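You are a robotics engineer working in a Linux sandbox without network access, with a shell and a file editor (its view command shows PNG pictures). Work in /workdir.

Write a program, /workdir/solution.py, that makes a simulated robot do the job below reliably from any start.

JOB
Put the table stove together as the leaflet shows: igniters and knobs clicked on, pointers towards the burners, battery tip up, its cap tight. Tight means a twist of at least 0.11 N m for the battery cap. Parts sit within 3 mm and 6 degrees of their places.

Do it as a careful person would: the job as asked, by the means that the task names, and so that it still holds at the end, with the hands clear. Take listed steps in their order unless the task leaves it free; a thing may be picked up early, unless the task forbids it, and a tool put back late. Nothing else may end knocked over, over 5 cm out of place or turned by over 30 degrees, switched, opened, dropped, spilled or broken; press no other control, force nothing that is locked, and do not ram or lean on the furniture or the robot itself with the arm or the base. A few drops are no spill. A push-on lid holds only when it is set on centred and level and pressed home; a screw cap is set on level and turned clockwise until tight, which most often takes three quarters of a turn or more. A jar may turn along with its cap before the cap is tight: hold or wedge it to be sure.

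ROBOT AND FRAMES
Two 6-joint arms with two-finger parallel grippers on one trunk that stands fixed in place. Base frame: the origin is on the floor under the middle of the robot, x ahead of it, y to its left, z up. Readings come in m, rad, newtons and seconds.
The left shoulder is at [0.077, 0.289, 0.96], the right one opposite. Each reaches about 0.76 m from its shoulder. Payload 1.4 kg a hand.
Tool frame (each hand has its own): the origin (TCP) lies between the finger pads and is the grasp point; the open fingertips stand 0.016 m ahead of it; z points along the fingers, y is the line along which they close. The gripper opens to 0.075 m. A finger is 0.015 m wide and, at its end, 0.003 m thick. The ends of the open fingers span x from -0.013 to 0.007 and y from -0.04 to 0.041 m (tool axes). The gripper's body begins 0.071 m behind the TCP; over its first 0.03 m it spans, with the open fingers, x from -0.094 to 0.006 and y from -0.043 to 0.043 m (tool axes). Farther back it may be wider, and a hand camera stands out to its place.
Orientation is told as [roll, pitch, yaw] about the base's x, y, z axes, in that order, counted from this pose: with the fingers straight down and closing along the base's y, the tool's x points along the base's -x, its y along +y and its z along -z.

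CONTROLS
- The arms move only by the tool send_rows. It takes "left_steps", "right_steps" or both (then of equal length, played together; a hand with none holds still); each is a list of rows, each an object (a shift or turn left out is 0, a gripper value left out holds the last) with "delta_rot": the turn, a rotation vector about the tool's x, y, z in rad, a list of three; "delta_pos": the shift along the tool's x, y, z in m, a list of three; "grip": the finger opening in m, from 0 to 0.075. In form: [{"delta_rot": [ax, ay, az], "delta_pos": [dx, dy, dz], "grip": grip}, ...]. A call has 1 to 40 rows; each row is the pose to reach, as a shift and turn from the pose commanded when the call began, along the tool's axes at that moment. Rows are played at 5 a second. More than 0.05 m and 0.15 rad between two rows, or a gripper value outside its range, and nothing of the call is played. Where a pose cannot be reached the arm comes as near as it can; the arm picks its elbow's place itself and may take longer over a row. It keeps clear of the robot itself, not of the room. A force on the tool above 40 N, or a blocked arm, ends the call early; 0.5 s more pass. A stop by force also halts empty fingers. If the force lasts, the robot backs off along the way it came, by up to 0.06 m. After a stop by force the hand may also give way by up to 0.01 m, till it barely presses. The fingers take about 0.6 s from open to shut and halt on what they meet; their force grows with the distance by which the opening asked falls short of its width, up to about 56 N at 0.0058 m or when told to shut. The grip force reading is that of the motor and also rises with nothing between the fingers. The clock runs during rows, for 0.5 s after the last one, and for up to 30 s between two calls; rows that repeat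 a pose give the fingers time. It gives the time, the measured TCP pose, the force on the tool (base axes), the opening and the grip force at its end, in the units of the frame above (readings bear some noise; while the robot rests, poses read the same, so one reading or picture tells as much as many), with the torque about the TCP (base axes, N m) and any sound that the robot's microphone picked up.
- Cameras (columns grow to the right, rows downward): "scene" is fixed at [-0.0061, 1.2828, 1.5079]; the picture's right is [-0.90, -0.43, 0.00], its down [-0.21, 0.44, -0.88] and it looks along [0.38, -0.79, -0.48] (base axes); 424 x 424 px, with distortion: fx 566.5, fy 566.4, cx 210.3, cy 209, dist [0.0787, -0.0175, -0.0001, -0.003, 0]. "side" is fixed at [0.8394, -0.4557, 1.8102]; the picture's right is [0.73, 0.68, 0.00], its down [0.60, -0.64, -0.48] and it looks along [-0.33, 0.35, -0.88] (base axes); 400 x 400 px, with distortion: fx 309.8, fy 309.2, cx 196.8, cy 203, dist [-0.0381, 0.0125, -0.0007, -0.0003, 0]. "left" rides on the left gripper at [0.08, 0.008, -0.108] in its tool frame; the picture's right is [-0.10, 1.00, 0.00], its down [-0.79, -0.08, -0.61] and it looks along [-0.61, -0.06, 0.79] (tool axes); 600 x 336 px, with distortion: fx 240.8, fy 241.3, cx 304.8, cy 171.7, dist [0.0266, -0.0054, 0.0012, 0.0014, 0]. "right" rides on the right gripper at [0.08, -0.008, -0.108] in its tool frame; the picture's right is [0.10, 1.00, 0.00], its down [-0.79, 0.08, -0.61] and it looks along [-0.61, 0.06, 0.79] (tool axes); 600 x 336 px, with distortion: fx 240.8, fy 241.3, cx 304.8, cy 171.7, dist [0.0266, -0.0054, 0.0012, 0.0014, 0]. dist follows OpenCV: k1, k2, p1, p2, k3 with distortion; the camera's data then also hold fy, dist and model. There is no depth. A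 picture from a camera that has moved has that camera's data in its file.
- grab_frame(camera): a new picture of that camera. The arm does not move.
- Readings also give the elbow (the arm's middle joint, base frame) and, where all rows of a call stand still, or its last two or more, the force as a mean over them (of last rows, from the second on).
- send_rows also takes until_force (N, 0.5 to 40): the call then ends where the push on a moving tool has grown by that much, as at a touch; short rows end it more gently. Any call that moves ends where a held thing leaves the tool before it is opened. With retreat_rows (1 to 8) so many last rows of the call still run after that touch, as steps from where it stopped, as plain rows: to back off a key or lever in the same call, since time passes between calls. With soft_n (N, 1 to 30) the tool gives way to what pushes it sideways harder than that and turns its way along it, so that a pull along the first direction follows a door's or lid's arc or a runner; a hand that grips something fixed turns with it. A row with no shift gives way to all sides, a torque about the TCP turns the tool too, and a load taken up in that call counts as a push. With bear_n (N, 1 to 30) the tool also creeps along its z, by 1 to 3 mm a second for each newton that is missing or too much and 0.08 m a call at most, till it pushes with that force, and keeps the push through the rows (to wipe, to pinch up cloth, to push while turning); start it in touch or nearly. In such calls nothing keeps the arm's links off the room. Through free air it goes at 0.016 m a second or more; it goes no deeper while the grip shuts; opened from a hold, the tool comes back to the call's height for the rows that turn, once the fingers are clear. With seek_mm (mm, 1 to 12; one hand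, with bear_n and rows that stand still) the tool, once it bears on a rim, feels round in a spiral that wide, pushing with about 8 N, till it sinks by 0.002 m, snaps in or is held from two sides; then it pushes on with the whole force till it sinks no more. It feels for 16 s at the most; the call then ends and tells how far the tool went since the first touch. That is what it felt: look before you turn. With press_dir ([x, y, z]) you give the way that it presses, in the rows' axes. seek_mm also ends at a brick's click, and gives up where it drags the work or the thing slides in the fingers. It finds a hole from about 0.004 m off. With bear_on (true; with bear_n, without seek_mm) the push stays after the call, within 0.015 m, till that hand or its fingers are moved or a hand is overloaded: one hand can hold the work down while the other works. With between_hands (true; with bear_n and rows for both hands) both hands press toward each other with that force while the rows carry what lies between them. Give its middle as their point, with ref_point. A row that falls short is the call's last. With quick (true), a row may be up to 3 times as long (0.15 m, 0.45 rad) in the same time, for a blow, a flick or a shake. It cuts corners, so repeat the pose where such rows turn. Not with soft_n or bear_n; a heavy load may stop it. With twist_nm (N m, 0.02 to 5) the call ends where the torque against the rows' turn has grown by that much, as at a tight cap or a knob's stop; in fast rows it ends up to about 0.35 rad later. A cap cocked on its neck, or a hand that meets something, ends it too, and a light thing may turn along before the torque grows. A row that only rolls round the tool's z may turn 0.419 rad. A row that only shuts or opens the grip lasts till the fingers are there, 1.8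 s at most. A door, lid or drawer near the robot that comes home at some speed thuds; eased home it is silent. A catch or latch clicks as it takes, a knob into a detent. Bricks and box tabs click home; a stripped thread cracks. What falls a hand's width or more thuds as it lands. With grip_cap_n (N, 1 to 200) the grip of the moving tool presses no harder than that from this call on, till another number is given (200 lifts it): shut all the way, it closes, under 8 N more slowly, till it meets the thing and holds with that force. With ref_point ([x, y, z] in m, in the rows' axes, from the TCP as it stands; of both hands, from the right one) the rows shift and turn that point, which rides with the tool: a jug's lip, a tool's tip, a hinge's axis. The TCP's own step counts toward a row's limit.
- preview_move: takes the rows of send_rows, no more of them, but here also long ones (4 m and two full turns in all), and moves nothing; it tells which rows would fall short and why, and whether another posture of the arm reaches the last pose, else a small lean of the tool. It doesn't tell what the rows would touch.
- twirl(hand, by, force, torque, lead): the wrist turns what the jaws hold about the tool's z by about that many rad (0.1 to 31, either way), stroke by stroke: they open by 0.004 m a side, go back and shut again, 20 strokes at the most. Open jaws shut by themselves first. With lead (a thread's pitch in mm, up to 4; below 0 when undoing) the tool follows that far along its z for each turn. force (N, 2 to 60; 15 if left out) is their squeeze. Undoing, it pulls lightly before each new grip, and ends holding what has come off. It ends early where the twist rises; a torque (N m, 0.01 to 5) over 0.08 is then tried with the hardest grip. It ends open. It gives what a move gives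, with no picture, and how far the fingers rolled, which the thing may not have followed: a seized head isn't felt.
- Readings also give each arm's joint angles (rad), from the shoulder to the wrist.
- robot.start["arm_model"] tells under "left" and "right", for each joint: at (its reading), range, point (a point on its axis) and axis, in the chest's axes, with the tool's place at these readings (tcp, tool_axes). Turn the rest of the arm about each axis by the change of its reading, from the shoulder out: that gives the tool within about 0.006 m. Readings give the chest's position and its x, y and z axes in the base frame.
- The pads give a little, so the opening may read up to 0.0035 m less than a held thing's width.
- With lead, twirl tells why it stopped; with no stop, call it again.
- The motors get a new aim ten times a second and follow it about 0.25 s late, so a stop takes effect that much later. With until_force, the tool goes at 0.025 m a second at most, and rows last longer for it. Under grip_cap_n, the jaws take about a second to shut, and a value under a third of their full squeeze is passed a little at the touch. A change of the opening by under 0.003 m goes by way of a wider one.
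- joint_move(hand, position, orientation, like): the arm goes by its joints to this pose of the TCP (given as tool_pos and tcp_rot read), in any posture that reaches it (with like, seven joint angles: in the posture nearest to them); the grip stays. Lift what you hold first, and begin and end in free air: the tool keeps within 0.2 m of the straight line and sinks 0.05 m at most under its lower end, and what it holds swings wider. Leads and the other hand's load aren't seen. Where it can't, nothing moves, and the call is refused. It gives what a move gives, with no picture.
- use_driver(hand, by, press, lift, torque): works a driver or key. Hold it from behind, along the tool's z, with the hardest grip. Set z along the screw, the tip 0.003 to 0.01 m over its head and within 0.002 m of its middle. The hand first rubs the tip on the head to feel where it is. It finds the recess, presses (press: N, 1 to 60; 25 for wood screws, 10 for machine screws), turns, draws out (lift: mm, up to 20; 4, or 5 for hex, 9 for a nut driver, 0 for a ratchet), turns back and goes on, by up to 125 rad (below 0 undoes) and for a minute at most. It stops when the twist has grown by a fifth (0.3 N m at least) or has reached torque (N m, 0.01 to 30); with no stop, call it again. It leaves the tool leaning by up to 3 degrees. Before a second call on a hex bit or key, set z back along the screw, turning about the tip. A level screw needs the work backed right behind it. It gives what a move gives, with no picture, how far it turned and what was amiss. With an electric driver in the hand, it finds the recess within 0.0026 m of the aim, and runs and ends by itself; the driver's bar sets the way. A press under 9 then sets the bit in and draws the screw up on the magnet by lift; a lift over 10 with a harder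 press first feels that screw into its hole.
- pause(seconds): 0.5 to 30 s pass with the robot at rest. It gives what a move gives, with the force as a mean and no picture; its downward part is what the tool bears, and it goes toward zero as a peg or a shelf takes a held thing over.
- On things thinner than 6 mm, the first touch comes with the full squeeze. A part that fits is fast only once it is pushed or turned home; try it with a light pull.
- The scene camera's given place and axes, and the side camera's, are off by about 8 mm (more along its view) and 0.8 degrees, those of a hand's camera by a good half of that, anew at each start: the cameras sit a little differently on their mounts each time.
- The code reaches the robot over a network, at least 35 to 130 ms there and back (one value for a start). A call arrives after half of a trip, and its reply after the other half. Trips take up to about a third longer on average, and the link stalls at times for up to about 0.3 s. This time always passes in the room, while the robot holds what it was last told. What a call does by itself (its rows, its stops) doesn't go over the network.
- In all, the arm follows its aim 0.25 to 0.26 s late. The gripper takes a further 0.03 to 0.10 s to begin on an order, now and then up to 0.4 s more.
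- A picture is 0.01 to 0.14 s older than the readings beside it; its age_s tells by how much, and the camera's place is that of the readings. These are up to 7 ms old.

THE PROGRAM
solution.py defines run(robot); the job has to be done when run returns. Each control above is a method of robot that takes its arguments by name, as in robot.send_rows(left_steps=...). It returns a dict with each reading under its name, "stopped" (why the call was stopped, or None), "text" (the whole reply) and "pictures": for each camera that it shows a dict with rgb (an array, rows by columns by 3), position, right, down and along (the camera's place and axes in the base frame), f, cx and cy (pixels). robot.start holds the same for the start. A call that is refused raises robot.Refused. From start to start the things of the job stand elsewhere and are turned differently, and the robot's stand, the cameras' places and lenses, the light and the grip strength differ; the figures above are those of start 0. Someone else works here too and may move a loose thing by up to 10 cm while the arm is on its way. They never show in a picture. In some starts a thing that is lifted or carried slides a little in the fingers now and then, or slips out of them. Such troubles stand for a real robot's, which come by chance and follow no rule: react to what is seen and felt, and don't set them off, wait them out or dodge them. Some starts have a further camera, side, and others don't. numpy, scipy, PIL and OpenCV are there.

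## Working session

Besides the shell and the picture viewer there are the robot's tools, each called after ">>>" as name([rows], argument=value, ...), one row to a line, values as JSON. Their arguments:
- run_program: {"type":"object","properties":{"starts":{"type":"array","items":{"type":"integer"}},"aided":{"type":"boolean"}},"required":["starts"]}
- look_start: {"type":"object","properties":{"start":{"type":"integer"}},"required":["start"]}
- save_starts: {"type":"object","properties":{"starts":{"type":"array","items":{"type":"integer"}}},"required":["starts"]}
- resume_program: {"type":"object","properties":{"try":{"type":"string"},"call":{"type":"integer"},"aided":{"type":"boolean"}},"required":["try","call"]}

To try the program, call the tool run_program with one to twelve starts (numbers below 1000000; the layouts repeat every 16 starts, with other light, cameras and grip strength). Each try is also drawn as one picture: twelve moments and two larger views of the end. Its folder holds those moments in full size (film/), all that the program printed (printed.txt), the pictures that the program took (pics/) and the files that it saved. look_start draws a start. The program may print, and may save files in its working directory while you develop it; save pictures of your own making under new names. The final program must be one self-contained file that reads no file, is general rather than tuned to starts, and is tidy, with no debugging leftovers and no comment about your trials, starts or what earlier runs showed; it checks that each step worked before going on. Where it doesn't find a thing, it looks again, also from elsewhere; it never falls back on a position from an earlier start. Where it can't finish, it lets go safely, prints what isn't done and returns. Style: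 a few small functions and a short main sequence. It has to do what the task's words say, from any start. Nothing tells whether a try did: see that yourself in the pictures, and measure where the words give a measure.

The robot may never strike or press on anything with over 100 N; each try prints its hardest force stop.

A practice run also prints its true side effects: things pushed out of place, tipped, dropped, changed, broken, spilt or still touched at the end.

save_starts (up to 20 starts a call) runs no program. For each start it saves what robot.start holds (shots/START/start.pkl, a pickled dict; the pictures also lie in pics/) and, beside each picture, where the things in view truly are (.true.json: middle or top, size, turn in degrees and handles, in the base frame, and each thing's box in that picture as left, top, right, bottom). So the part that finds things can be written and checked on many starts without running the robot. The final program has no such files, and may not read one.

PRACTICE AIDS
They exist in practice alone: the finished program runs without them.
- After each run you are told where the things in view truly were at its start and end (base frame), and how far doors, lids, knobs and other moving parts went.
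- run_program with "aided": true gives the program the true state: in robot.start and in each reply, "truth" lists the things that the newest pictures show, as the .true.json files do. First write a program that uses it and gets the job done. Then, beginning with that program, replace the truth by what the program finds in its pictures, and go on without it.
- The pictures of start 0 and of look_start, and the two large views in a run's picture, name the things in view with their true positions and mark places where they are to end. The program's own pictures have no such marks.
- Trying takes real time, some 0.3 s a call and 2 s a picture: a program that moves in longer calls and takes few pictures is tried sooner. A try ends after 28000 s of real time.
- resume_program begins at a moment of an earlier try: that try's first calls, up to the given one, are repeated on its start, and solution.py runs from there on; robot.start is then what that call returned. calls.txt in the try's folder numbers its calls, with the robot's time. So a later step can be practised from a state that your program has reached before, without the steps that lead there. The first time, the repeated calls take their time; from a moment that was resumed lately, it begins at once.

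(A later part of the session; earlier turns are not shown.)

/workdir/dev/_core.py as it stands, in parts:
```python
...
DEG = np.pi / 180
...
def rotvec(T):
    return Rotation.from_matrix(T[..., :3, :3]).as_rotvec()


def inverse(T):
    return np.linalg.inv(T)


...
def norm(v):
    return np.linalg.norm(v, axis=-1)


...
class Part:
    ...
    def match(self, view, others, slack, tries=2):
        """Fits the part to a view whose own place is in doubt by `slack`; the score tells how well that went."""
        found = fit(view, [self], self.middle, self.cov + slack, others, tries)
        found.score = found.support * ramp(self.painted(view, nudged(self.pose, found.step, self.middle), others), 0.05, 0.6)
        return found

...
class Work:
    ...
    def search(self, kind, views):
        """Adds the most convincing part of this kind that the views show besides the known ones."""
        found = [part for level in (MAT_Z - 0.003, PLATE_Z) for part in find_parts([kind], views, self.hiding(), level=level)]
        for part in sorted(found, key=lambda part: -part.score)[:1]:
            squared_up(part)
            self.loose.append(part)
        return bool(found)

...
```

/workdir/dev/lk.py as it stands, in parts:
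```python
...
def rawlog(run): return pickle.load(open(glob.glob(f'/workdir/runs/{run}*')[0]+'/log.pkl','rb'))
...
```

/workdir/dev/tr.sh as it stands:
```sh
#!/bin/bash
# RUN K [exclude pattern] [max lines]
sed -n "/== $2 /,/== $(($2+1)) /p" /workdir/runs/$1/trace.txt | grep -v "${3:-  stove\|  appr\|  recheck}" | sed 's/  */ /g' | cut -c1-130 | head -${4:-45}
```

>>> run_program(starts=[1025,1027,1029,1032,1033,1035,1036,1038,1039])

```text
start 1025: the program ran to its end; ended at 209 s after 87 calls; force stops 0; side effects: none; picture: runs/016_start1025/film.png
truly, at the start (base frame, m): table stove body middle [0.624, 0.08, 0.788], turned -90.0 degrees; large spill ring middle [0.703, 0.37, 0.756], turned -90.0 degrees; large burner base middle [0.409, 0.322, 0.755], turned -50.0 degrees; large flame ring middle [0.573, 0.425, 0.756], turned -90.0 degrees; large burner cap middle [0.494, 0.532, 0.757], turned 35.0 degrees; large pan support middle [0.671, 0.586, 0.778], turned 11.0 degrees; knob collar middle [0.508, 0.415, 0.754], turned -94.0 degrees; small spill ring middle [0.753, -0.241, 0.756], turned 148.0 degrees; small burner base middle [0.542, -0.356, 0.761], turned -150.0 degrees; small flame ring middle [0.413, -0.096, 0.753], turned -119.0 degrees; small burner cap middle [0.461, -0.407, 0.757], turned -101.0 degrees; small pan support middle [0.694, -0.43, 0.778], turned -35.0 degrees; knob collar middle [0.581, -0.276, 0.754], turned 170.0 degrees; battery middle [0.399, 0.142, 0.765], turned 28.0 degrees; igniter middle [0.409, 0.012, 0.752], turned 147.0 degrees; control knob middle [0.444, 0.131, 0.761], turned 33.0 degrees
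truly, at the end (base frame, m): table stove body middle [0.58, 0.085, 0.788], turned -91.0 degrees; large spill ring middle [0.703, 0.37, 0.756], turned -90.0 degrees; large burner base middle [0.409, 0.322, 0.755], turned -50.0 degrees; large flame ring middle [0.573, 0.425, 0.756], turned -90.0 degrees; large burner cap middle [0.494, 0.532, 0.757], turned 35.0 degrees; large pan support middle [0.671, 0.586, 0.778], turned 11.0 degrees; knob collar middle [0.508, 0.415, 0.754], turned -94.0 degrees; small spill ring middle [0.753, -0.241, 0.756], turned 148.0 degrees; small burner base middle [0.542, -0.356, 0.761], turned -150.0 degrees; small flame ring middle [0.413, -0.096, 0.753], turned -119.0 degrees; small burner cap middle [0.461, -0.407, 0.757], turned -101.0 degrees; small pan support middle [0.694, -0.43, 0.778], turned -35.0 degrees; knob collar middle [0.581, -0.276, 0.754], turned 170.0 degrees; battery middle [0.399, 0.142, 0.765], turned 28.0 degrees; igniter middle [0.409, 0.012, 0.752], turned 147.0 degrees; control knob middle [0.444, 0.131, 0.761], turned 33.0 degrees

start 1027: the program ran to its end; ended at 168 s after 71 calls; force stops 0; side effects: none; picture: runs/016_start1027/film.png
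truly, at the start (base frame, m): table stove body middle [0.472, 0.023, 0.788], turned -90.0 degrees; large spill ring middle [0.55, 0.313, 0.756], turned -90.0 degrees; large burner base middle [0.257, 0.195, 0.755], turned -155.0 degrees; large flame ring middle [0.419, 0.367, 0.756], turned -90.0 degrees; large burner cap middle [0.348, 0.534, 0.757], turned 49.0 degrees; large pan support middle [0.534, 0.468, 0.778], turned -90.0 degrees; knob collar middle [0.413, 0.261, 0.754], turned 158.0 degrees; small spill ring middle [0.553, -0.267, 0.756], turned -90.0 degrees; small burner base middle [0.4, -0.236, 0.761], turned 107.0 degrees; small flame ring middle [0.357, -0.34, 0.756], turned -93.0 degrees; small burner cap middle [0.397, -0.453, 0.757], turned 32.0 degrees; small pan support middle [0.557, -0.421, 0.778], turned -6.0 degrees; knob collar middle [0.32, -0.457, 0.754], turned -29.0 degrees; battery middle [0.295, -0.368, 0.775], turned 39.0 degrees; igniter middle [0.327, -0.156, 0.762], turned -172.0 degrees; control knob middle [0.315, 0.458, 0.761], turned 167.0 degrees
truly, at the end (base frame, m): table stove body middle [0.472, 0.023, 0.788], turned -90.0 degrees; large spill ring middle [0.55, 0.313, 0.756], turned -90.0 degrees; large burner base middle [0.257, 0.195, 0.755], turned -155.0 degrees; large flame ring middle [0.419, 0.367, 0.756], turned -90.0 degrees; large burner cap middle [0.348, 0.534, 0.757], turned 49.0 degrees; large pan support middle [0.534, 0.468, 0.778], turned -90.0 degrees; knob collar middle [0.413, 0.261, 0.754], turned 158.0 degrees; small spill ring middle [0.553, -0.267, 0.756], turned -90.0 degrees; small burner base middle [0.4, -0.236, 0.761], turned 107.0 degrees; small flame ring middle [0.357, -0.34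, 0.756], turned -93.0 degrees; small burner cap middle [0.397, -0.453, 0.757], turned 32.0 degrees; small pan support middle [0.557, -0.421, 0.778], turned -6.0 degrees; knob collar middle [0.32, -0.457, 0.754], turned -29.0 degrees; battery middle [0.295, -0.368, 0.775], turned 39.0 degrees; igniter middle [0.327, -0.156, 0.762], turned -172.0 degrees; control knob middle [0.315, 0.458, 0.761], turned 167.0 degrees

start 1029: the program ran to its end; ended at 152 s after 71 calls; force stops 0; side effects: none; picture: runs/016_start1029/film.png
truly, at the start (base frame, m): table stove body middle [0.574, -0.02, 0.788], turned -90.0 degrees; large spill ring middle [0.645, 0.3, 0.756], turned 94.0 degrees; large burner base middle [0.358, 0.105, 0.755], turned -54.0 degrees; large flame ring middle [0.511, 0.293, 0.756], turned -23.0 degrees; large burner cap middle [0.417, 0.444, 0.757], turned -110.0 degrees; large pan support middle [0.632, 0.491, 0.778], turned 48.0 degrees; knob collar middle [0.388, 0.355, 0.754], turned 146.0 degrees; small spill ring middle [0.653, -0.31, 0.756], turned -90.0 degrees; small burner base middle [0.512, -0.379, 0.761], turned 102.0 degrees; small flame ring middle [0.375, -0.373, 0.756], turned -110.0 degrees; small burner cap middle [0.445, -0.502, 0.757], turned 19.0 degrees; small pan support middle [0.638, -0.465, 0.778], turned -90.0 degrees; knob collar middle [0.366, -0.192, 0.752], turned -48.0 degrees; battery middle [0.365, -0.085, 0.765], turned -58.0 degrees; igniter middle [0.358, 0.294, 0.746], turned -89.0 degrees; control knob middle [0.476, 0.219, 0.761], turned -16.0 degrees
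truly, at the end (base frame, m): table stove body middle [0.574, -0.02, 0.788], turned -90.0 degrees; large spill ring middle [0.645, 0.3, 0.756], turned 94.0 degrees; large burner base middle [0.358, 0.105, 0.755], turned -54.0 degrees; large flame ring middle [0.511, 0.293, 0.756], turned -23.0 degrees; large burner cap middle [0.417, 0.444, 0.757], turned -110.0 degrees; large pan support middle [0.632, 0.491, 0.778], turned 48.0 degrees; knob collar middle [0.388, 0.355, 0.754], turned 146.0 degrees; small spill ring middle [0.653, -0.31, 0.756], turned -90.0 degrees; small burner base middle [0.512, -0.379, 0.761], turned 102.0 degrees; small flame ring middle [0.375, -0.373, 0.756], turned -110.0 degrees; small burner cap middle [0.445, -0.502, 0.757], turned 19.0 degrees; small pan support middle [0.638, -0.465, 0.778], turned -90.0 degrees; knob collar middle [0.366, -0.192, 0.752], turned -48.0 degrees; battery middle [0.365, -0.085, 0.765], turned -58.0 degrees; igniter middle [0.358, 0.294, 0.746], turned -89.0 degrees; control knob middle [0.476, 0.219, 0.761], turned -16.0 degrees

start 1032: the program ran to its end; ended at 257 s after 116 calls; force stops 1, the hardest at 40 N; side effects: none; picture: runs/016_start1032/film.png
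truly, at the start (base frame, m): table stove body middle [0.524, 0.03, 0.788], turned -90.0 degrees; large spill ring middle [0.68, 0.352, 0.756], turned -32.0 degrees; large burner base middle [0.441, 0.278, 0.761], turned -180.0 degrees; large flame ring middle [0.381, 0.431, 0.756], turned -6.0 degrees; large burner cap middle [0.371, 0.512, 0.757], turned 91.0 degrees; large pan support middle [0.561, 0.572, 0.776], turned 5.0 degrees; knob collar middle [0.305, 0.291, 0.75], turned 16.0 degrees; small spill ring middle [0.603, -0.26, 0.756], turned -90.0 degrees; small burner base middle [0.31, -0.295, 0.751], turned -80.0 degrees; small flame ring middle [0.313, -0.172, 0.753], turned 32.0 degrees; small burner cap middle [0.456, -0.459, 0.757], turned -91.0 degrees; small pan support middle [0.593, -0.517, 0.775], turned -16.0 degrees; knob collar middle [0.416, -0.313, 0.754], turned -109.0 degrees; battery middle [0.378, 0.037, 0.775], turned -20.0 degrees; igniter middle [0.304, -0.047, 0.752], turned -123.0 degrees; control knob middle [0.52, 0.438, 0.761], turned -111.0 degrees
truly, at the end (base frame, m): table stove body middle [0.524, 0.03, 0.788], turned -90.0 degrees; large spill ring middle [0.68, 0.352, 0.756], turned -32.0 degrees; large burner base middle [0.441, 0.278, 0.761], turned -180.0 degrees; large flame ring middle [0.381, 0.431, 0.756], turned -6.0 degrees; large burner cap middle [0.371, 0.512, 0.757], turned 91.0 degrees; large pan support middle [0.561, 0.572, 0.776], turned 5.0 degrees; knob collar middle [0.305, 0.291, 0.75], turned 16.0 degrees; small spill ring middle [0.603, -0.26, 0.756], turned -90.0 degrees; small burner base middle [0.31, -0.295, 0.751], turned -80.0 degrees; small flame ring middle [0.313, -0.172, 0.753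], turned 32.0 degrees; small burner cap middle [0.456, -0.459, 0.757], turned -91.0 degrees; small pan support middle [0.593, -0.517, 0.775], turned -16.0 degrees; knob collar middle [0.416, -0.313, 0.754], turned -109.0 degrees; battery middle [0.378, 0.037, 0.775], turned -20.0 degrees; igniter middle [0.304, -0.047, 0.752], turned -123.0 degrees; control knob middle [0.52, 0.438, 0.761], turned -111.0 degrees

start 1033: the program ran to its end; ended at 208 s after 87 calls; force stops 0; side effects: none; picture: runs/016_start1033/film.png
truly, at the start (base frame, m): table stove body middle [0.574, 0.03, 0.788], turned -90.0 degrees; large spill ring middle [0.653, 0.32, 0.756], turned -90.0 degrees; large burner base middle [0.519, 0.285, 0.761], turned 100.0 degrees; large flame ring middle [0.471, 0.438, 0.756], turned 51.0 degrees; large burner cap middle [0.445, 0.545, 0.757], turned 90.0 degrees; large pan support middle [0.625, 0.545, 0.778], turned -61.0 degrees; knob collar middle [0.374, 0.372, 0.754], turned -62.0 degrees; small spill ring middle [0.653, -0.26, 0.756], turned -90.0 degrees; small burner base middle [0.498, -0.22, 0.761], turned -120.0 degrees; small flame ring middle [0.411, -0.437, 0.756], turned 83.0 degrees; small burner cap middle [0.412, -0.327, 0.757], turned 148.0 degrees; small pan support middle [0.637, -0.477, 0.778], turned -91.0 degrees; knob collar middle [0.479, -0.504, 0.751], turned -6.0 degrees; battery middle [0.347, -0.139, 0.765], turned 19.0 degrees; control knob middle [0.377, 0.273, 0.761], turned 69.0 degrees; igniter middle [0.347, 0.07, 0.752], turned -64.0 degrees
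truly, at the end (base frame, m): table stove body middle [0.542, 0.034, 0.788], turned -86.0 degrees; large spill ring middle [0.653, 0.32, 0.756], turned -90.0 degrees; large burner base middle [0.519, 0.285, 0.761], turned 101.0 degrees; large flame ring middle [0.471, 0.438, 0.756], turned 51.0 degrees; large burner cap middle [0.445, 0.545, 0.757], turned 90.0 degrees; large pan support middle [0.625, 0.545, 0.778], turned -60.0 degrees; knob collar middle [0.374, 0.372, 0.754], turned -62.0 degrees; small spill ring middle [0.653, -0.26, 0.756], turned -90.0 degrees; small burner base middle [0.498, -0.22, 0.761], turned -120.0 degrees; small flame ring middle [0.411, -0.437, 0.756], turned 83.0 degrees; small burner cap middle [0.412, -0.327, 0.757], turned 148.0 degrees; small pan support middle [0.637, -0.477, 0.778], turned -91.0 degrees; knob collar middle [0.479, -0.504, 0.751], turned -6.0 degrees; battery middle [0.347, -0.139, 0.765], turned 19.0 degrees; control knob middle [0.377, 0.273, 0.761], turned 69.0 degrees; igniter middle [0.347, 0.07, 0.752], turned -64.0 degrees

start 1035: the program ran to its end; ended at 159 s after 73 calls; force stops 0; side effects: none; picture: runs/016_start1035/film.png
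truly, at the start (base frame, m): table stove body middle [0.624, -0.074, 0.788], turned 86.0 degrees; large spill ring middle [0.703, 0.22, 0.756], turned -90.0 degrees; large burner base middle [0.578, 0.18, 0.761], turned -90.0 degrees; large flame ring middle [0.556, 0.3, 0.756], turned 134.0 degrees; large burner cap middle [0.525, 0.437, 0.757], turned 65.0 degrees; large pan support middle [0.701, 0.396, 0.778], turned -81.0 degrees; knob collar middle [0.417, 0.251, 0.752], turned 20.0 degrees; small spill ring middle [0.682, -0.41, 0.756], turned -118.0 degrees; small burner base middle [0.557, -0.378, 0.761], turned -85.0 degrees; small flame ring middle [0.532, -0.597, 0.754], turned 168.0 degrees; small burner cap middle [0.411, -0.506, 0.752], turned 103.0 degrees; small pan support middle [0.71, -0.581, 0.778], turned 98.0 degrees; knob collar middle [0.408, -0.388, 0.75], turned -12.0 degrees; battery middle [0.407, -0.276, 0.765], turned 30.0 degrees; igniter middle [0.47, 0.325, 0.762], turned -162.0 degrees; control knob middle [0.505, 0.157, 0.761], turned 167.0 degrees
truly, at the end (base frame, m): table stove body middle [0.624, -0.074, 0.788], turned 86.0 degrees; large spill ring middle [0.703, 0.22, 0.756], turned -90.0 degrees; large burner base middle [0.578, 0.18, 0.761], turned -90.0 degrees; large flame ring middle [0.556, 0.3, 0.756], turned 134.0 degrees; large burner cap middle [0.525, 0.437, 0.757], turned 65.0 degrees; large pan support middle [0.701, 0.396, 0.778], turned -81.0 degrees; knob collar middle [0.417, 0.251, 0.752], turned 20.0 degrees; small spill ring middle [0.682, -0.41, 0.756], turned -118.0 degrees; small burner base middle [0.557, -0.378, 0.761], turned -85.0 degrees; small flame ring middle [0.532, -0.597, 0.754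], turned 168.0 degrees; small burner cap middle [0.411, -0.506, 0.752], turned 103.0 degrees; small pan support middle [0.71, -0.581, 0.778], turned 98.0 degrees; knob collar middle [0.408, -0.388, 0.75], turned -12.0 degrees; battery middle [0.407, -0.276, 0.765], turned 30.0 degrees; igniter middle [0.47, 0.325, 0.762], turned -162.0 degrees; control knob middle [0.505, 0.157, 0.761], turned 167.0 degrees

start 1036: the program ran to its end; ended at 172 s after 73 calls; force stops 0; side effects: none; picture: runs/016_start1036/film.png
truly, at the start (base frame, m): table stove body middle [0.491, -0.115, 0.788], turned -98.0 degrees; large spill ring middle [0.646, 0.191, 0.755], turned -97.0 degrees; large burner base middle [0.289, 0.053, 0.761], turned 112.0 degrees; large flame ring middle [0.328, 0.289, 0.756], turned 76.0 degrees; large burner cap middle [0.398, 0.377, 0.757], turned -154.0 degrees; large pan support middle [0.532, 0.363, 0.778], turned 0.0 degrees; knob collar middle [0.317, 0.199, 0.754], turned -36.0 degrees; small spill ring middle [0.553, -0.41, 0.756], turned -90.0 degrees; small burner base middle [0.335, -0.62, 0.761], turned -86.0 degrees; small flame ring middle [0.408, -0.643, 0.755], turned 161.0 degrees; small burner cap middle [0.362, -0.539, 0.757], turned -107.0 degrees; small pan support middle [0.522, -0.583, 0.778], turned 1.0 degrees; knob collar middle [0.268, -0.515, 0.753], turned 108.0 degrees; battery middle [0.345, -0.373, 0.775], turned -11.0 degrees; igniter middle [0.495, 0.186, 0.762], turned 35.0 degrees; control knob middle [0.403, 0.303, 0.761], turned -21.0 degrees
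truly, at the end (base frame, m): table stove body middle [0.491, -0.115, 0.788], turned -98.0 degrees; large spill ring middle [0.646, 0.191, 0.755], turned -97.0 degrees; large burner base middle [0.289, 0.053, 0.761], turned 112.0 degrees; large flame ring middle [0.328, 0.289, 0.756], turned 76.0 degrees; large burner cap middle [0.398, 0.377, 0.757], turned -154.0 degrees; large pan support middle [0.532, 0.363, 0.778], turned 0.0 degrees; knob collar middle [0.317, 0.199, 0.754], turned -36.0 degrees; small spill ring middle [0.553, -0.41, 0.756], turned -90.0 degrees; small burner base middle [0.335, -0.62, 0.761], turned -86.0 degrees; small flame ring middle [0.408, -0.643, 0.755], turned 161.0 degrees; small burner cap middle [0.362, -0.539, 0.757], turned -107.0 degrees; small pan support middle [0.522, -0.583, 0.778], turned 1.0 degrees; knob collar middle [0.268, -0.515, 0.753], turned 108.0 degrees; battery middle [0.345, -0.373, 0.775], turned -11.0 degrees; igniter middle [0.495, 0.186, 0.762], turned 35.0 degrees; control knob middle [0.403, 0.303, 0.761], turned -21.0 degrees

start 1038: the program ran to its end; ended at 165 s after 71 calls; force stops 0; side effects: none; picture: runs/016_start1038/film.png
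truly, at the start (base frame, m): table stove body middle [0.574, -0.02, 0.788], turned -90.0 degrees; large spill ring middle [0.653, 0.27, 0.756], turned -90.0 degrees; large burner base middle [0.501, 0.237, 0.761], turned 44.0 degrees; large flame ring middle [0.433, 0.347, 0.756], turned 90.0 degrees; large burner cap middle [0.477, 0.469, 0.757], turned -2.0 degrees; large pan support middle [0.631, 0.518, 0.776], turned 152.0 degrees; knob collar middle [0.4, 0.149, 0.754], turned -143.0 degrees; small spill ring middle [0.75, -0.346, 0.754], turned 100.0 degrees; small burner base middle [0.415, -0.009, 0.761], turned -75.0 degrees; small flame ring middle [0.54, -0.305, 0.756], turned -179.0 degrees; small burner cap middle [0.495, -0.526, 0.757], turned -141.0 degrees; small pan support middle [0.637, -0.56, 0.776], turned 69.0 degrees; knob collar middle [0.416, -0.424, 0.754], turned 149.0 degrees; battery middle [0.477, -0.238, 0.775], turned -92.0 degrees; igniter middle [0.359, 0.229, 0.746], turned 85.0 degrees; control knob middle [0.424, 0.261, 0.761], turned 78.0 degrees
truly, at the end (base frame, m): table stove body middle [0.574, -0.02, 0.788], turned -90.0 degrees; large spill ring middle [0.653, 0.27, 0.756], turned -90.0 degrees; large burner base middle [0.501, 0.237, 0.761], turned 44.0 degrees; large flame ring middle [0.433, 0.347, 0.756], turned 90.0 degrees; large burner cap middle [0.477, 0.469, 0.757], turned -2.0 degrees; large pan support middle [0.631, 0.518, 0.776], turned 152.0 degrees; knob collar middle [0.4, 0.149, 0.754], turned -143.0 degrees; small spill ring middle [0.75, -0.346, 0.754], turned 100.0 degrees; small burner base middle [0.415, -0.009, 0.761], turned -75.0 degrees; small flame ring middle [0.54, -0.305, 0.756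], turned -179.0 degrees; small burner cap middle [0.495, -0.526, 0.757], turned -141.0 degrees; small pan support middle [0.637, -0.56, 0.776], turned 69.0 degrees; knob collar middle [0.416, -0.424, 0.754], turned 149.0 degrees; battery middle [0.477, -0.238, 0.775], turned -92.0 degrees; igniter middle [0.359, 0.229, 0.746], turned 85.0 degrees; control knob middle [0.424, 0.261, 0.761], turned 78.0 degrees

start 1039: the program crashed; ended at 173 s after 75 calls; force stops 1, the hardest at 40 N; side effects: none; picture: runs/016_start1039/film.png
truly, at the start (base frame, m): table stove body middle [0.474, -0.07, 0.788], turned -90.0 degrees; large spill ring middle [0.553, 0.22, 0.756], turned -90.0 degrees; large burner base middle [0.428, 0.18, 0.761], turned -90.0 degrees; large flame ring middle [0.39, 0.26, 0.756], turned -63.0 degrees; large burner cap middle [0.319, 0.362, 0.757], turned 129.0 degrees; large pan support middle [0.536, 0.413, 0.778], turned 157.0 degrees; knob collar middle [0.289, 0.145, 0.754], turned 38.0 degrees; small spill ring middle [0.53, -0.333, 0.756], turned 92.0 degrees; small burner base middle [0.421, -0.512, 0.761], turned 111.0 degrees; small flame ring middle [0.403, -0.437, 0.756], turned 136.0 degrees; small burner cap middle [0.311, -0.548, 0.757], turned -154.0 degrees; small pan support middle [0.538, -0.515, 0.778], turned -90.0 degrees; knob collar middle [0.4, -0.325, 0.754], turned 76.0 degrees; battery middle [0.318, -0.276, 0.775], turned 60.0 degrees; igniter middle [0.328, -0.147, 0.762], turned -56.0 degrees; control knob middle [0.651, 0.273, 0.751], turned -85.0 degrees
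truly, at the end (base frame, m): table stove body middle [0.474, -0.07, 0.788], turned -90.0 degrees; large spill ring middle [0.553, 0.22, 0.756], turned -90.0 degrees; large burner base middle [0.428, 0.18, 0.761], turned -90.0 degrees; large flame ring middle [0.39, 0.26, 0.756], turned -63.0 degrees; large burner cap middle [0.319, 0.362, 0.757], turned 129.0 degrees; large pan support middle [0.536, 0.413, 0.778], turned 157.0 degrees; knob collar middle [0.289, 0.145, 0.754], turned 38.0 degrees; small spill ring middle [0.53, -0.333, 0.756], turned 92.0 degrees; small burner base middle [0.421, -0.512, 0.761], turned 111.0 degrees; small flame ring middle [0.403, -0.437, 0.756], turned 136.0 degrees; small burner cap middle [0.311, -0.548, 0.757], turned -154.0 degrees; small pan support middle [0.538, -0.515, 0.778], turned -90.0 degrees; knob collar middle [0.4, -0.325, 0.754], turned 76.0 degrees; battery middle [0.318, -0.276, 0.775], turned 60.0 degrees; igniter middle [0.328, -0.147, 0.762], turned -56.0 degrees; control knob middle [0.651, 0.273, 0.751], turned -85.0 degrees
Traceback (most recent call last):
  File "solution.py", line 1653, in run
    globals().get('experiment',lambda w,r:0)(w,robot); w.withdraw(); robot.say('END cpu %.0f'%time.process_time())
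    ~~~~~~~~~~~~~~~~~~~~~~~~~~~~~~~~~~~~~~~~^^^^^^^^^
  File "<string>", line 7, in experiment
  File "solution.py", line 1608, in h
    try: r=g(*a,**kw)
           ~^^^^^^^^^
  File "solution.py", line 1285, in go
    raise Trouble("the arm was stopped on its way")
<run_path>.Trouble: the arm was stopped on its way
```

```bash
cd /workdir; grep -h "drag\|gap" runs/016_start1025/trace.txt runs/016_start1033/trace.txt | cut -c1-100; grep -h "press\|send" runs/016_start1032/trace.txt | cut -c1-150; tail -n 3 runs/016_start1039/trace.txt | cut -c1-200; wc -l solution.py
```

```text
75 gap 0.0226
76 drag 10 None 8.4 -2.2 0.4 -0.5 -0.8 2.1 0.0225
77 drag 20 None 13.2 -3.5 -2.8 -1.6 -0.7 2.0 0.0225
78 drag 30 None 15.4 -4.2 -7.0 -2.4 -1.1 1.9 0.0225
79 drag 45 None 18.2 -3.9 -9.9 -7.0 -0.3 1.4 0.0226
80 drag 60 None 19.1 -2.5 -10.1 -20.2 1.7 1.7 0.0226
81 drag 75 None 16.0 -1.8 -9.4 -34.7 3.1 2.0 0.0222
82 drag 90 None 17.2 -2.9 -10.0 -48.9 5.2 2.0 0.0222
75 gap 0.0225
76 drag 10 None 9.3 -3.8 0.5 -1.5 0.6 1.0 0.0225
77 drag 20 None 11.8 -3.6 -0.2 -2.3 -0.0 1.3 0.0225
78 drag 30 None 13.8 -3.0 -2.7 -4.1 0.2 1.2 0.0225
79 drag 45 None 14.6 -1.3 -6.5 -6.4 0.4 1.3 0.0226
80 drag 60 None 17.3 -2.8 -6.6 -14.3 -1.5 1.5 0.0226
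81 drag 75 None 17.0 -2.9 -9.0 -25.2 -3.3 1.6 0.0226
82 drag 90 None 18.1 -3.4 -8.9 -39.5 -5.4 2.0 0.0225
75 press [0, 0, 0] None 2.4 -1.9 2.5 | 0.2 -1.2 4.8 | -0.3 -0.0 0.0
76 press [0, 0, -5] None 0.5 -0.8 7.1 | 0.4 -0.6 4.0 | -0.2 0.0 -0.1
77 press [0, 0, -10] None -0.1 -0.3 12.7 | -0.7 -1.3 3.0 | -0.2 0.1 -0.1
78 press [0, 0, -15] None 2.5 -0.8 18.2 | -0.7 -0.9 2.1 | -0.1 0.2 -0.0
79 press [0, 0, -20] None -1.6 0.2 21.1 | -1.1 -0.5 1.0 | -0.2 0.3 -0.2
80 press [0, 4, -20] None -0.9 -2.1 22.1 | -2.6 1.5 -0.7 | 0.3 0.6 -0.1
81 press [0, -4, -20] None 2.8 1.7 21.9 | -1.2 -1.2 1.3 | -0.2 0.2 -0.1
82 press [4, 0, -20] None -1.9 -0.6 20.0 | -0.6 -0.5 1.3 | -0.1 0.1 -0.0
83 press [-4, 0, -20] None 1.5 0.2 22.0 | -3.9 1.4 -0.9 | 0.3 0.7 -0.2
84 press [0, 0, -25] None 0.6 -0.1 25.9 | -3.0 1.1 -1.6 | 0.0 0.4 -0.1
85 press [0, 0, -30] None -0.5 0.9 28.9 | -5.4 1.9 -7.1 | 0.6 1.0 -0.3
86 press [0, 0, -10] None 2.7 -1.0 13.0 | -1.0 -1.5 3.2 | -0.4 -0.2 -0.3
87 press [0, 0, 0] None 0.0 0.6 3.9 | -0.7 -1.8 4.8 | -0.5 -0.4 -0.2
94 press [0, 0, 0] None -4.2 -1.9 1.2 | 0.5 0.7 5.4 | 0.3 -0.3 0.1
95 press [0, 0, -5] None -0.9 -0.3 7.1 | 0.0 0.1 4.8 | 0.2 -0.3 -0.1
96 press [0, 0, -10] None -3.9 -2.1 12.8 | -1.1 0.2 3.4 | 0.0 -0.1 0.2
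97 press [0, 0, -15] None -7.1 -4.7 17.8 | -2.3 0.3 2.0 | -0.2 -0.0 0.3
99   send  t221 F 3.1 1.9 3.7 Mz -0.03 stopped in row 5 (right hand): the arm was blocked (hand on something outside); the commanded pose i  []
99 press [0, 0, -20] stopped in row 5 (right hand): the arm was blocked (hand on something outside); the commanded pose is now the measured one 0.0 | 
101   send  t225 F 3.9 1.8 0.5 Mz -0.05 stopped in row 8 (right hand): the arm was blocked (hand on something outside); the commanded pose i  []
101 press [0, 4, -20] stopped in row 8 (right hand): the arm was blocked (hand on something outside); the commanded pose is now the measured one 0.0 |
103   send  t228 F 2.0 0.3 1.3 Mz -0.01 stopped in row 9 (right hand): the arm was blocked (hand on something outside); the commanded pose i  []
103 press [0, -4, -20] stopped in row 9 (right hand): the arm was blocked (hand on something outside); the commanded pose is now the measured one 0.0 
105   send  t232 F 3.4 1.3 2.0 Mz -0.01 stopped in row 8 (right hand): the arm was blocked (hand on something outside); the commanded pose i  []
105 press [4, 0, -20] stopped in row 8 (right hand): the arm was blocked (hand on something outside); the commanded pose is now the measured one 0.0 |
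107   send  t236 F 0.7 0.3 1.4 Mz 0.00 stopped in row 9 (right hand): the arm was blocked (hand on something outside); the commanded pose i  []
107 press [-4, 0, -20] stopped in row 9 (right hand): the arm was blocked (hand on something outside); the commanded pose is now the measured one 0.0 
109   send  t240 F -2.0 -1.1 2.0 Mz -0.02 stopped in row 9 (right hand): the arm was blocked (hand on something outside); the commanded pose i  []
109 press [0, 0, -25] stopped in row 9 (right hand): the arm was blocked (hand on something outside); the commanded pose is now the measured one 0.0 |
111   send  t242 F 0.7 0.5 0.8 Mz -0.05 stopped in row 7 (right hand): the force on the tool passed its limit at 40 N (the readings are from  []
111 press [0, 0, -30] stopped in row 7 (right hand): the force on the tool passed its limit at 40 N (the readings are from after the stop); the comman
112 press [0, 0, -10] None -5.2 -3.9 8.8 | 13.2 -0.8 3.0 | 1.0 -3.2 -1.0
113 press [0, 0, 0] None -2.4 -1.6 0.7 | 13.0 -1.0 4.6 | 1.0 -2.8 -1.1
72 stock 18 lcap:0.87 ssupp:0.86 kknob:0.85 kcoll:0.84 lsupp:0.83 kcoll:0.80 lring:0.80 sring:0.72 scap:0.70 bcap:0.69 bbatt:0.69 sring:0.68 lring:0.67 lbase:0.66 sbase:0.58 kknob:0.48 iigni:0.58 iign
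75   send  t172 F -5.0 3.7 -1.5 Mz 0.00 stopped in row 26 (left hand): the force on the tool passed its limit at 40 N (the readings are from  []
75 TROUBLE go the arm was stopped on its way
1654 solution.py
```

```bash
cd /workdir; cat dev/rd.py | head -20; python dev/rd.py 016_start1039 70 75 | cut -c1-220; python - <<'E'
import sys; sys.path.insert(0,'/workdir/dev')
from lk import *
for n,kw,r,t in rawlog('016_start1032'):
    if n=='note' and kw[0]=='press' and kw[2][:2]==[0,0] and kw[5] is not None: print(kw[1],kw[2],'aim-read %.0f mm %.1f deg'%(1e3*norm((kw[3]-kw[4])[:3,3]),norm(rotvec(inverse(kw[3])@kw[4]))/DEG))
L=[x for x in rawlog('016_start1039') if x[0]=='send_rows']; print(len(L[-1][1]['left_steps']),L[-1][2]['text'][:900])
E
```

```text
from lk import *
run,lo,hi=sys.argv[1],int(sys.argv[2]),int(sys.argv[3]); k=0; f=lambda v,s=1,p='%.0f':' '.join(p%(x*s) for x in v)
for n,kw,r,t in rawlog(run)[1:]:
    if n=='base': k=kw
    if n in('note','base'): continue
    k+=1
    if lo<=k<=hi and n!='grab_frame':
        s='left' if 'left_steps' in kw or kw.get('hand')=='left' else 'right'
        print(k,n[0],len(kw.get(s+'_steps',[])),'t%.1f'%r['time'],'P',f(r[s+'_tool_pos'],1e3),'F',f(r[s+'_ft_force']),'M',f(r[s+'_moment'],1,'%.1f'),'gap %.1f'%(r[s+'_finger_gap']*1e3),'q',f(np.delete(r[s+'_joint angles'],2),1,'%.2f'),r.get('heard',''),(r['stopped'] or '')[8:50],'bear' if 'bear_n' in kw else '')
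71 s 11 t139.6 P 283 2 896 F -6 -7 -2 M 0.1 -0.0 -0.1 gap 74.8 q 0.83 0.76 1.16 1.39 1.46 0.45   
73 s 20 t166.1 P 236 -472 1011 F 1 -1 1 M 0.1 0.0 -0.1 gap 74.8 q -0.78 0.04 1.65 1.41 1.57 0.01   
74 s 28 t171.7 P 405 -31 824 F -5 4 -2 M 0.1 -0.1 0.0 gap 0.1 q 0.77 1.24 0.50 1.40 1.58 -0.01  in row 26 (left hand): the force on the to 
75 j 0 t172.5 P 405 -31 824 F 1 -1 0 M -0.0 0.0 -0.0 gap 0.1 q 0.77 1.24 0.49 1.40 1.58 -0.01   
left [0, 0, 0] aim-read 6 mm 0.4 deg
left [0, 0, -5] aim-read 28 mm 3.6 deg
left [0, 0, -10] aim-read 50 mm 6.9 deg
left [0, 0, -15] aim-read 72 mm 10.2 deg
left [0, 0, -20] aim-read 94 mm 13.6 deg
left [0, 0, -25] aim-read 113 mm 16.8 deg
left [0, 0, -30] aim-read 129 mm 19.5 deg
left [0, 0, -10] aim-read 50 mm 7.3 deg
left [0, 0, 0] aim-read 6 mm 0.8 deg
right [0, 0, 0] aim-read 7 mm 0.7 deg
right [0, 0, -5] aim-read 48 mm 6.3 deg
right [0, 0, -10] aim-read 88 mm 12.0 deg
right [0, 0, -15] aim-read 127 mm 17.7 deg
right [0, 0, -10] aim-read 93 mm 15.2 deg
right [0, 0, 0] aim-read 13 mm 3.4 deg
28 time: 171.7
left_tool_pos: [0.4049, -0.0309, 0.8237]
left_tcp_rot: [0.007, -0.003, -0.773]
left_ft_force: [-5.0, 3.7, -1.5]
left_moment: [0.07, -0.06, 0.0]
left_finger_gap: 0.0001
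left_grasp_force: 0.0
left_joint angles: [0.768, 1.241, 0.0, 0.497, 1.4, 1.578, -0.005]
left_elbow: [0.2564, 0.1129, 1.0462]
right_tool_pos: [0.2361, -0.4722, 1.011]
right_tcp_rot: [0.0, -0.033, -0.785]
right_ft_force: [-0.8, 0.2, -0.6]
right_moment: [-0.02, -0.03, 0.0]
right_finger_gap: 0.0748
right_grasp_force: 0.1
right_joint angles: [-0.777, 0.044, 0.0, 1.655, 1.41, 1.571, 0.009]
right_elbow: [0.0838, -0.3223, 1.2238]
left joints allow a turn about the tool's z of: [2.094, -2.094]
chest position: [0.0, 0.0001, 0.9599]
chest axes: [[1.0, 0.0, 0.0], [0.0, 1.0, 0.0], [0.0, 0.0, 1.0]]
stops so far: 1, the hardest at 40 N
stopped in row 26 (left hand): the force on the tool passed its limit at 40 N (the readings
```

View /workdir/runs/016_start1039/film.png

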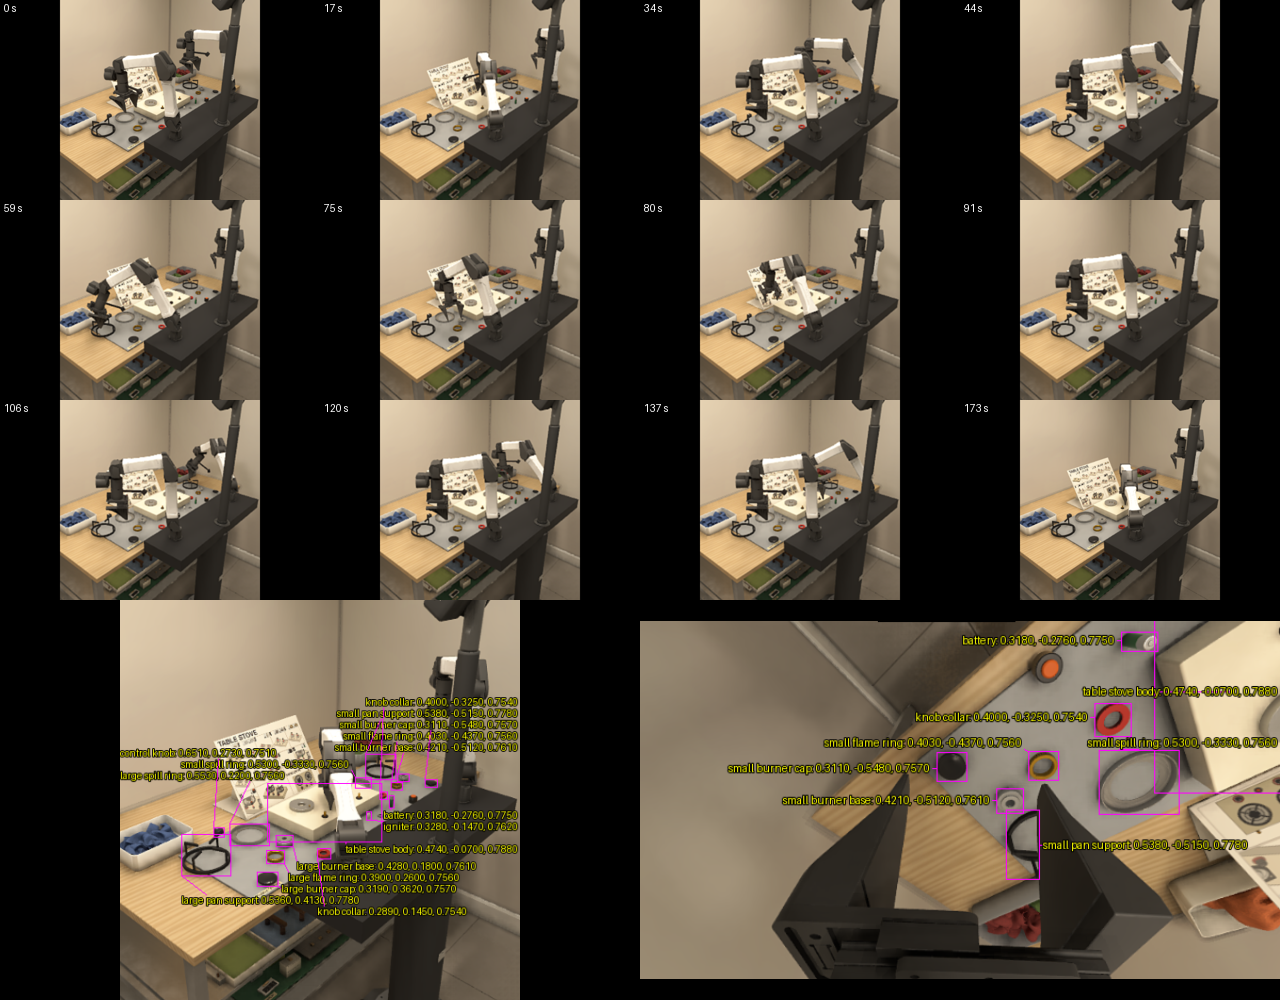

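```bash
cd /workdir
python - <<'E'
import glob,re
for d in sorted(glob.glob('runs/014*/trace.txt')):
    L=open(d).read().split('\n'); k=None; last=''
    for i,l in enumerate(L):
        m=re.match(r'\d+ == (\d+)',l)
        if m:k=int(m[1])
        if ' picked' in l: pk=re.search(r'pitch (\d+)',l)[1]
        if ' load ' in l: last=re.search(r'at (.*) tilt (\S+)',l).groups()
        if "'bear_n': 20" in l:
            nx=next(x for x in L[i:] if ' load ' in x or 'TROUBLE' in x); a=re.search(r'at (.*) tilt (\S+)',nx)
            print(d[14:18],k,'p'+pk,last[0],'| F',re.search(r'F (.*) Mz',l)[1],'SNAP' if 'snap' in l else '','w',l.split('went')[-1] if 'went' in l else '','|',a and ' '.join(a.groups()))
E
```

```text
1008 14 p10 -0.5 0.5 13.2 | F 1.7 -4.3 9.8  w  0.0 0.4 0.5 | 5.3 1.4 11.4 9.5
1008 14 p10 0.2 1.1 15.5 | F -0.8 -1.1 2.6 SNAP w  0.3 -0.2 -0.8 | -0.8 0.4 -2.8 2.7
1008 15 p10 -0.9 0.7 16.3 | F -0.7 0.1 3.6 SNAP w  0.4 -0.1 -0.8 | 1.9 1.0 -3.3 0.4
1009 3 p40 -0.7 0.0 13.8 | F -1.0 -1.3 3.9 SNAP w  -0.3 -0.1 -0.8 | 0.3 0.2 0.0 0.3
1009 14 p5 0.1 0.2 15.3 | F 1.8 -2.4 10.2  w  -0.2 0.0 0.3 | 4.4 -0.5 8.2 5.6
1009 14 p5 0.8 0.6 16.5 | F 2.8 -3.3 9.7  w  0.2 -0.5 -0.5 | -0.4 1.7 7.5 4.6
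1009 14 p5 -0.3 0.5 15.8 | F 4.4 -2.5 9.9  w  -0.2 -0.2 -0.1 | 1.3 3.3 7.5 5.4
1009 14 p0 0.3 -0.8 15.4 | F -11.4 4.9 -2.1 SNAP w  -0.4 0.1 -1.4 | 0.1 -1.1 -2.6 1.0
1009 15 p15 0.7 -0.4 14.2 | F -7.5 -7.7 9.2  w  -2.1 0.8 1.1 | 3.2 4.8 12.2 10.1
1009 15 p15 0.9 0.2 15.1 | F -7.0 -7.5 9.6  w  -2.0 0.5 0.8 | 2.7 2.8 11.5 9.7
1009 15 p15 0.1 0.8 14.8 | F -7.0 -6.3 8.6  w  -2.3 0.7 0.9 | 2.4 3.5 11.7 10.6
1009 15 p40 -0.7 0.5 15.2 | F -2.7 -0.3 1.3 SNAP w  -0.3 -0.2 -0.8 | 0.1 0.6 -3.6 5.4
1010 2 p10 -0.4 -0.5 15.6 | F 0.2 0.8 1.5 SNAP w  0.2 -0.1 -0.7 | 1.0 -0.6 -0.8 0.5
1010 14 p5 0.7 -0.4 16.3 | F -0.9 0.0 2.5 SNAP w  0.3 -0.3 -0.8 | 0.8 -1.3 -2.9 0.8
1010 15 p5 0.1 -0.1 14.9 | F -0.7 1.1 3.3 SNAP w  0.3 0.2 -0.8 | 0.5 1.6 -3.5 0.5
1011 14 p5 0.4 -0.1 16.3 | F -0.6 -0.3 -0.7 SNAP w  0.1 0.1 -0.7 | 0.8 1.8 -4.2 0.5
1011 15 p5 -0.8 1.0 16.7 | F 1.7 1.4 2.1 SNAP w  0.3 -0.3 -0.8 | 1.2 -0.3 -2.7 0.2
1012 2 p20 0.4 0.6 12.4 | F 0.3 0.5 3.0 SNAP w  2.8 0.8 -8.8 | -0.1 -0.0 -0.1 0.6
1012 14 p5 0.9 0.2 16.6 | F 0.6 -1.1 1.8 SNAP w  0.1 0.2 -2.1 | 1.0 2.5 -5.3 1.1
1012 15 p5 0.4 -0.3 15.5 | F 5.7 1.6 10.2  w  0.0 -0.4 -0.3 | 4.4 -0.5 11.9 3.1
1012 15 p5 -0.1 -0.1 14.8 | F -4.2 -4.3 7.6  w  -0.6 0.2 -0.3 | 1.2 0.4 11.8 3.2
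1012 15 p5 -0.1 -0.2 15.2 | F -2.1 -3.2 9.8  w  -0.5 0.1 -0.5 | -0.1 0.9 10.4 3.7
1012 15 p5 0.7 -0.8 15.8 | F -1.3 0.3 0.2 SNAP w  0.2 0.3 -0.7 | -0.6 -1.5 -3.3 0.7
1013 14 p10 0.5 -0.8 16.8 | F 6.5 -4.8 4.8 SNAP w  0.5 0.0 -0.8 | 2.0 -0.5 -3.2 0.2
1013 15 p10 0.5 0.8 16.2 | F -1.3 0.7 2.6 SNAP w  3.4 0.8 -10.7 | 2.0 0.4 -2.8 0.2
1014 2 p10 -0.3 0.8 13.2 | F 3.5 -3.1 10.7  w  -0.5 0.0 0.1 | 1.9 -0.4 0.2 2.4
1014 2 p10 0.6 -0.0 14.1 | F 2.8 -2.4 10.3  w  -0.5 0.1 0.1 | 1.9 -0.5 0.2 2.2
1014 2 p10 -0.0 -0.6 13.5 | F 0.5 -0.6 2.9  w  2.8 -0.8 -6.9 | 1.8 -0.4 0.4 1.3
1014 14 p5 0.4 -0.7 14.7 | F -2.4 -1.0 2.3 SNAP w  -0.2 -0.4 -0.8 | -1.8 -2.3 -4.0 0.5
1014 15 p10 -0.0 1.0 15.5 | F 0.1 1.6 1.3 SNAP w  0.4 0.3 -0.7 | 1.2 1.0 -2.2 0.6
1015 2 p25 -0.3 -0.2 13.3 | F -0.5 0.1 1.8 SNAP w  0.0 -0.3 -0.8 | 0.9 -0.5 -0.4 0.2
1015 14 p10 -0.1 -0.4 13.4 | F 6.1 -2.4 11.6  w  0.3 -0.8 -0.5 | -1.2 -1.2 12.1 2.0
1015 14 p10 0.5 -0.5 17.1 | F 5.3 -3.0 10.9  w  2.7 0.2 -0.1 | -5.3 -0.6 12.6 4.1
1015 14 p10 -1.1 0.4 14.5 | F -0.6 -1.1 0.5 SNAP w  3.5 -2.1 -10.5 | 3.2 -1.9 -4.7 1.4
1015 15 p5 0.2 0.6 16.4 | F -0.2 0.2 1.8 SNAP w  -0.2 0.5 -0.8 | 0.4 1.6 -2.9 1.0
1016 2 p15 -0.4 0.6 13.7 | F 0.9 -0.3 1.8 SNAP w  -0.2 -0.1 -0.5 | 0.3 0.2 -0.5 0.3
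1016 3 p20 -0.4 0.0 13.3 | F -0.2 1.3 2.5 SNAP w  2.1 0.7 -8.7 | 1.6 0.7 -1.6 1.0
1016 14 p10 0.4 -0.8 16.4 | F -1.0 -0.9 0.3 SNAP w  0.3 0.1 -0.8 | 1.5 0.4 -2.6 0.6
1016 15 p10 0.4 0.0 14.3 | F 3.7 1.8 2.5 SNAP w  0.2 -0.4 -1.0 | 1.1 -1.8 -3.1 1.0
1018 2 p15 0.8 0.0 13.6 | F -0.1 -0.7 2.0 SNAP w  2.1 2.1 -8.7 | 1.3 1.2 -1.6 2.4
1018 14 p5 1.0 0.0 17.6 | F 5.5 3.7 11.6  w  -0.5 -0.7 -0.2 | -0.6 -0.2 14.0 2.5
1018 14 p5 0.2 -0.1 17.1 | F -1.4 -0.6 1.6 SNAP w  3.0 -2.3 -10.9 | 0.8 -1.3 -1.6 0.9
1021 3 p15 -0.5 0.7 11.9 | F 0.4 -1.3 1.1 SNAP w  -0.1 0.0 -0.8 | -1.5 -3.8 -1.2 0.3
1021 14 p45 -1.0 0.0 14.6 | F -2.9 3.1 9.9  w  0.0 -0.6 -0.3 | 2.4 0.1 1.1 2.7
1021 15 p10 0.2 0.1 16.0 | F -0.1 -0.5 1.8 SNAP w  2.2 -2.3 -10.8 | 1.1 -2.2 -3.2 0.3
```

```bash
cd /workdir; for x in "1012 15" "1015 14" "1018 14" "1008 14" "1009 14" "1009 15"; do set -- $x; echo $x $(dev/tr.sh 014_start$1 $2 "stove\|appr\|recheck" 200 | grep "load\|bear" | sed 's/^\([0-9]*\) load.*yaw \(.*\)/\1:\2/; s/.*bear.*/P/' | head -16 | tr '\n' ' '); done
```

```text
1012 15 1023:0.6 1025:-0.4 1028:0.0 P 1032:-0.7 1034:100.9 1036:-56.7 1039:-58.7 1041:112.6 1043:-128.5 P 1050:49.2 1052:48.6 1054:-51.8 1057:36.4 1059:69.8
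1015 14 867:-2.3 869:-0.6 872:-49.1 874:57.6 876:-54.7 P 881:63.1 883:60.4 885:-50.4 887:61.0 889:-48.0 891:-96.7 P 899:121.3 901:106.2 903:4.2
1018 14 525:-0.9 527:0.6 530:88.7 533:-92.7 536:-9.4 P 542:69.2 544:87.8 546:-82.0 548:87.3 550:-80.5 553:99.9 P 561:-97.0
1008 14 1017:0.6 1019:-0.0 1021:0.0 P 1025:0.2 1027:0.5 1029:0.4 1033:-0.3 P 1037:-0.7
1009 14 776:-0.3 778:-0.3 781:-0.2 P 785:-0.2 787:-0.2 789:0.2 791:-0.1 P 795:-0.8 797:-0.8 799:0.2 802:0.2 P 806:-0.1 810:-149.9
1009 15 863:0.3 866:-0.2 870:-0.3 P 874:-0.1 876:-0.3 879:0.1 881:-0.0 P 885:-0.4 887:-0.5 889:-0.2 892:-0.3 P 896:-0.0 900:-135.0
```

```bash
cd /workdir; H=48 S=260 python dev/lk.py 014_start1012:1025,1028,1034 014_start1015:869,872 014_start1018:527,530 014_start1008:1021,1025 014_start1009:870,874,781; cp v/a.png v/b.png;  RAW=1 H=48 S=260 python dev/lk.py 014_start1012:1025,1028,1034 014_start1015:869,872 014_start1018:527,530 014_start1008:1021,1025 014_start1009:870,874,781; python -c "
import cv2,numpy as np; a,b=cv2.imread('v/a.png'),cv2.imread('v/b.png'); cv2.imwrite('v/a.png',np.vstack([a[:260],b[:260],a[260:],b[260:]]))"
```

```text
(no output)
```

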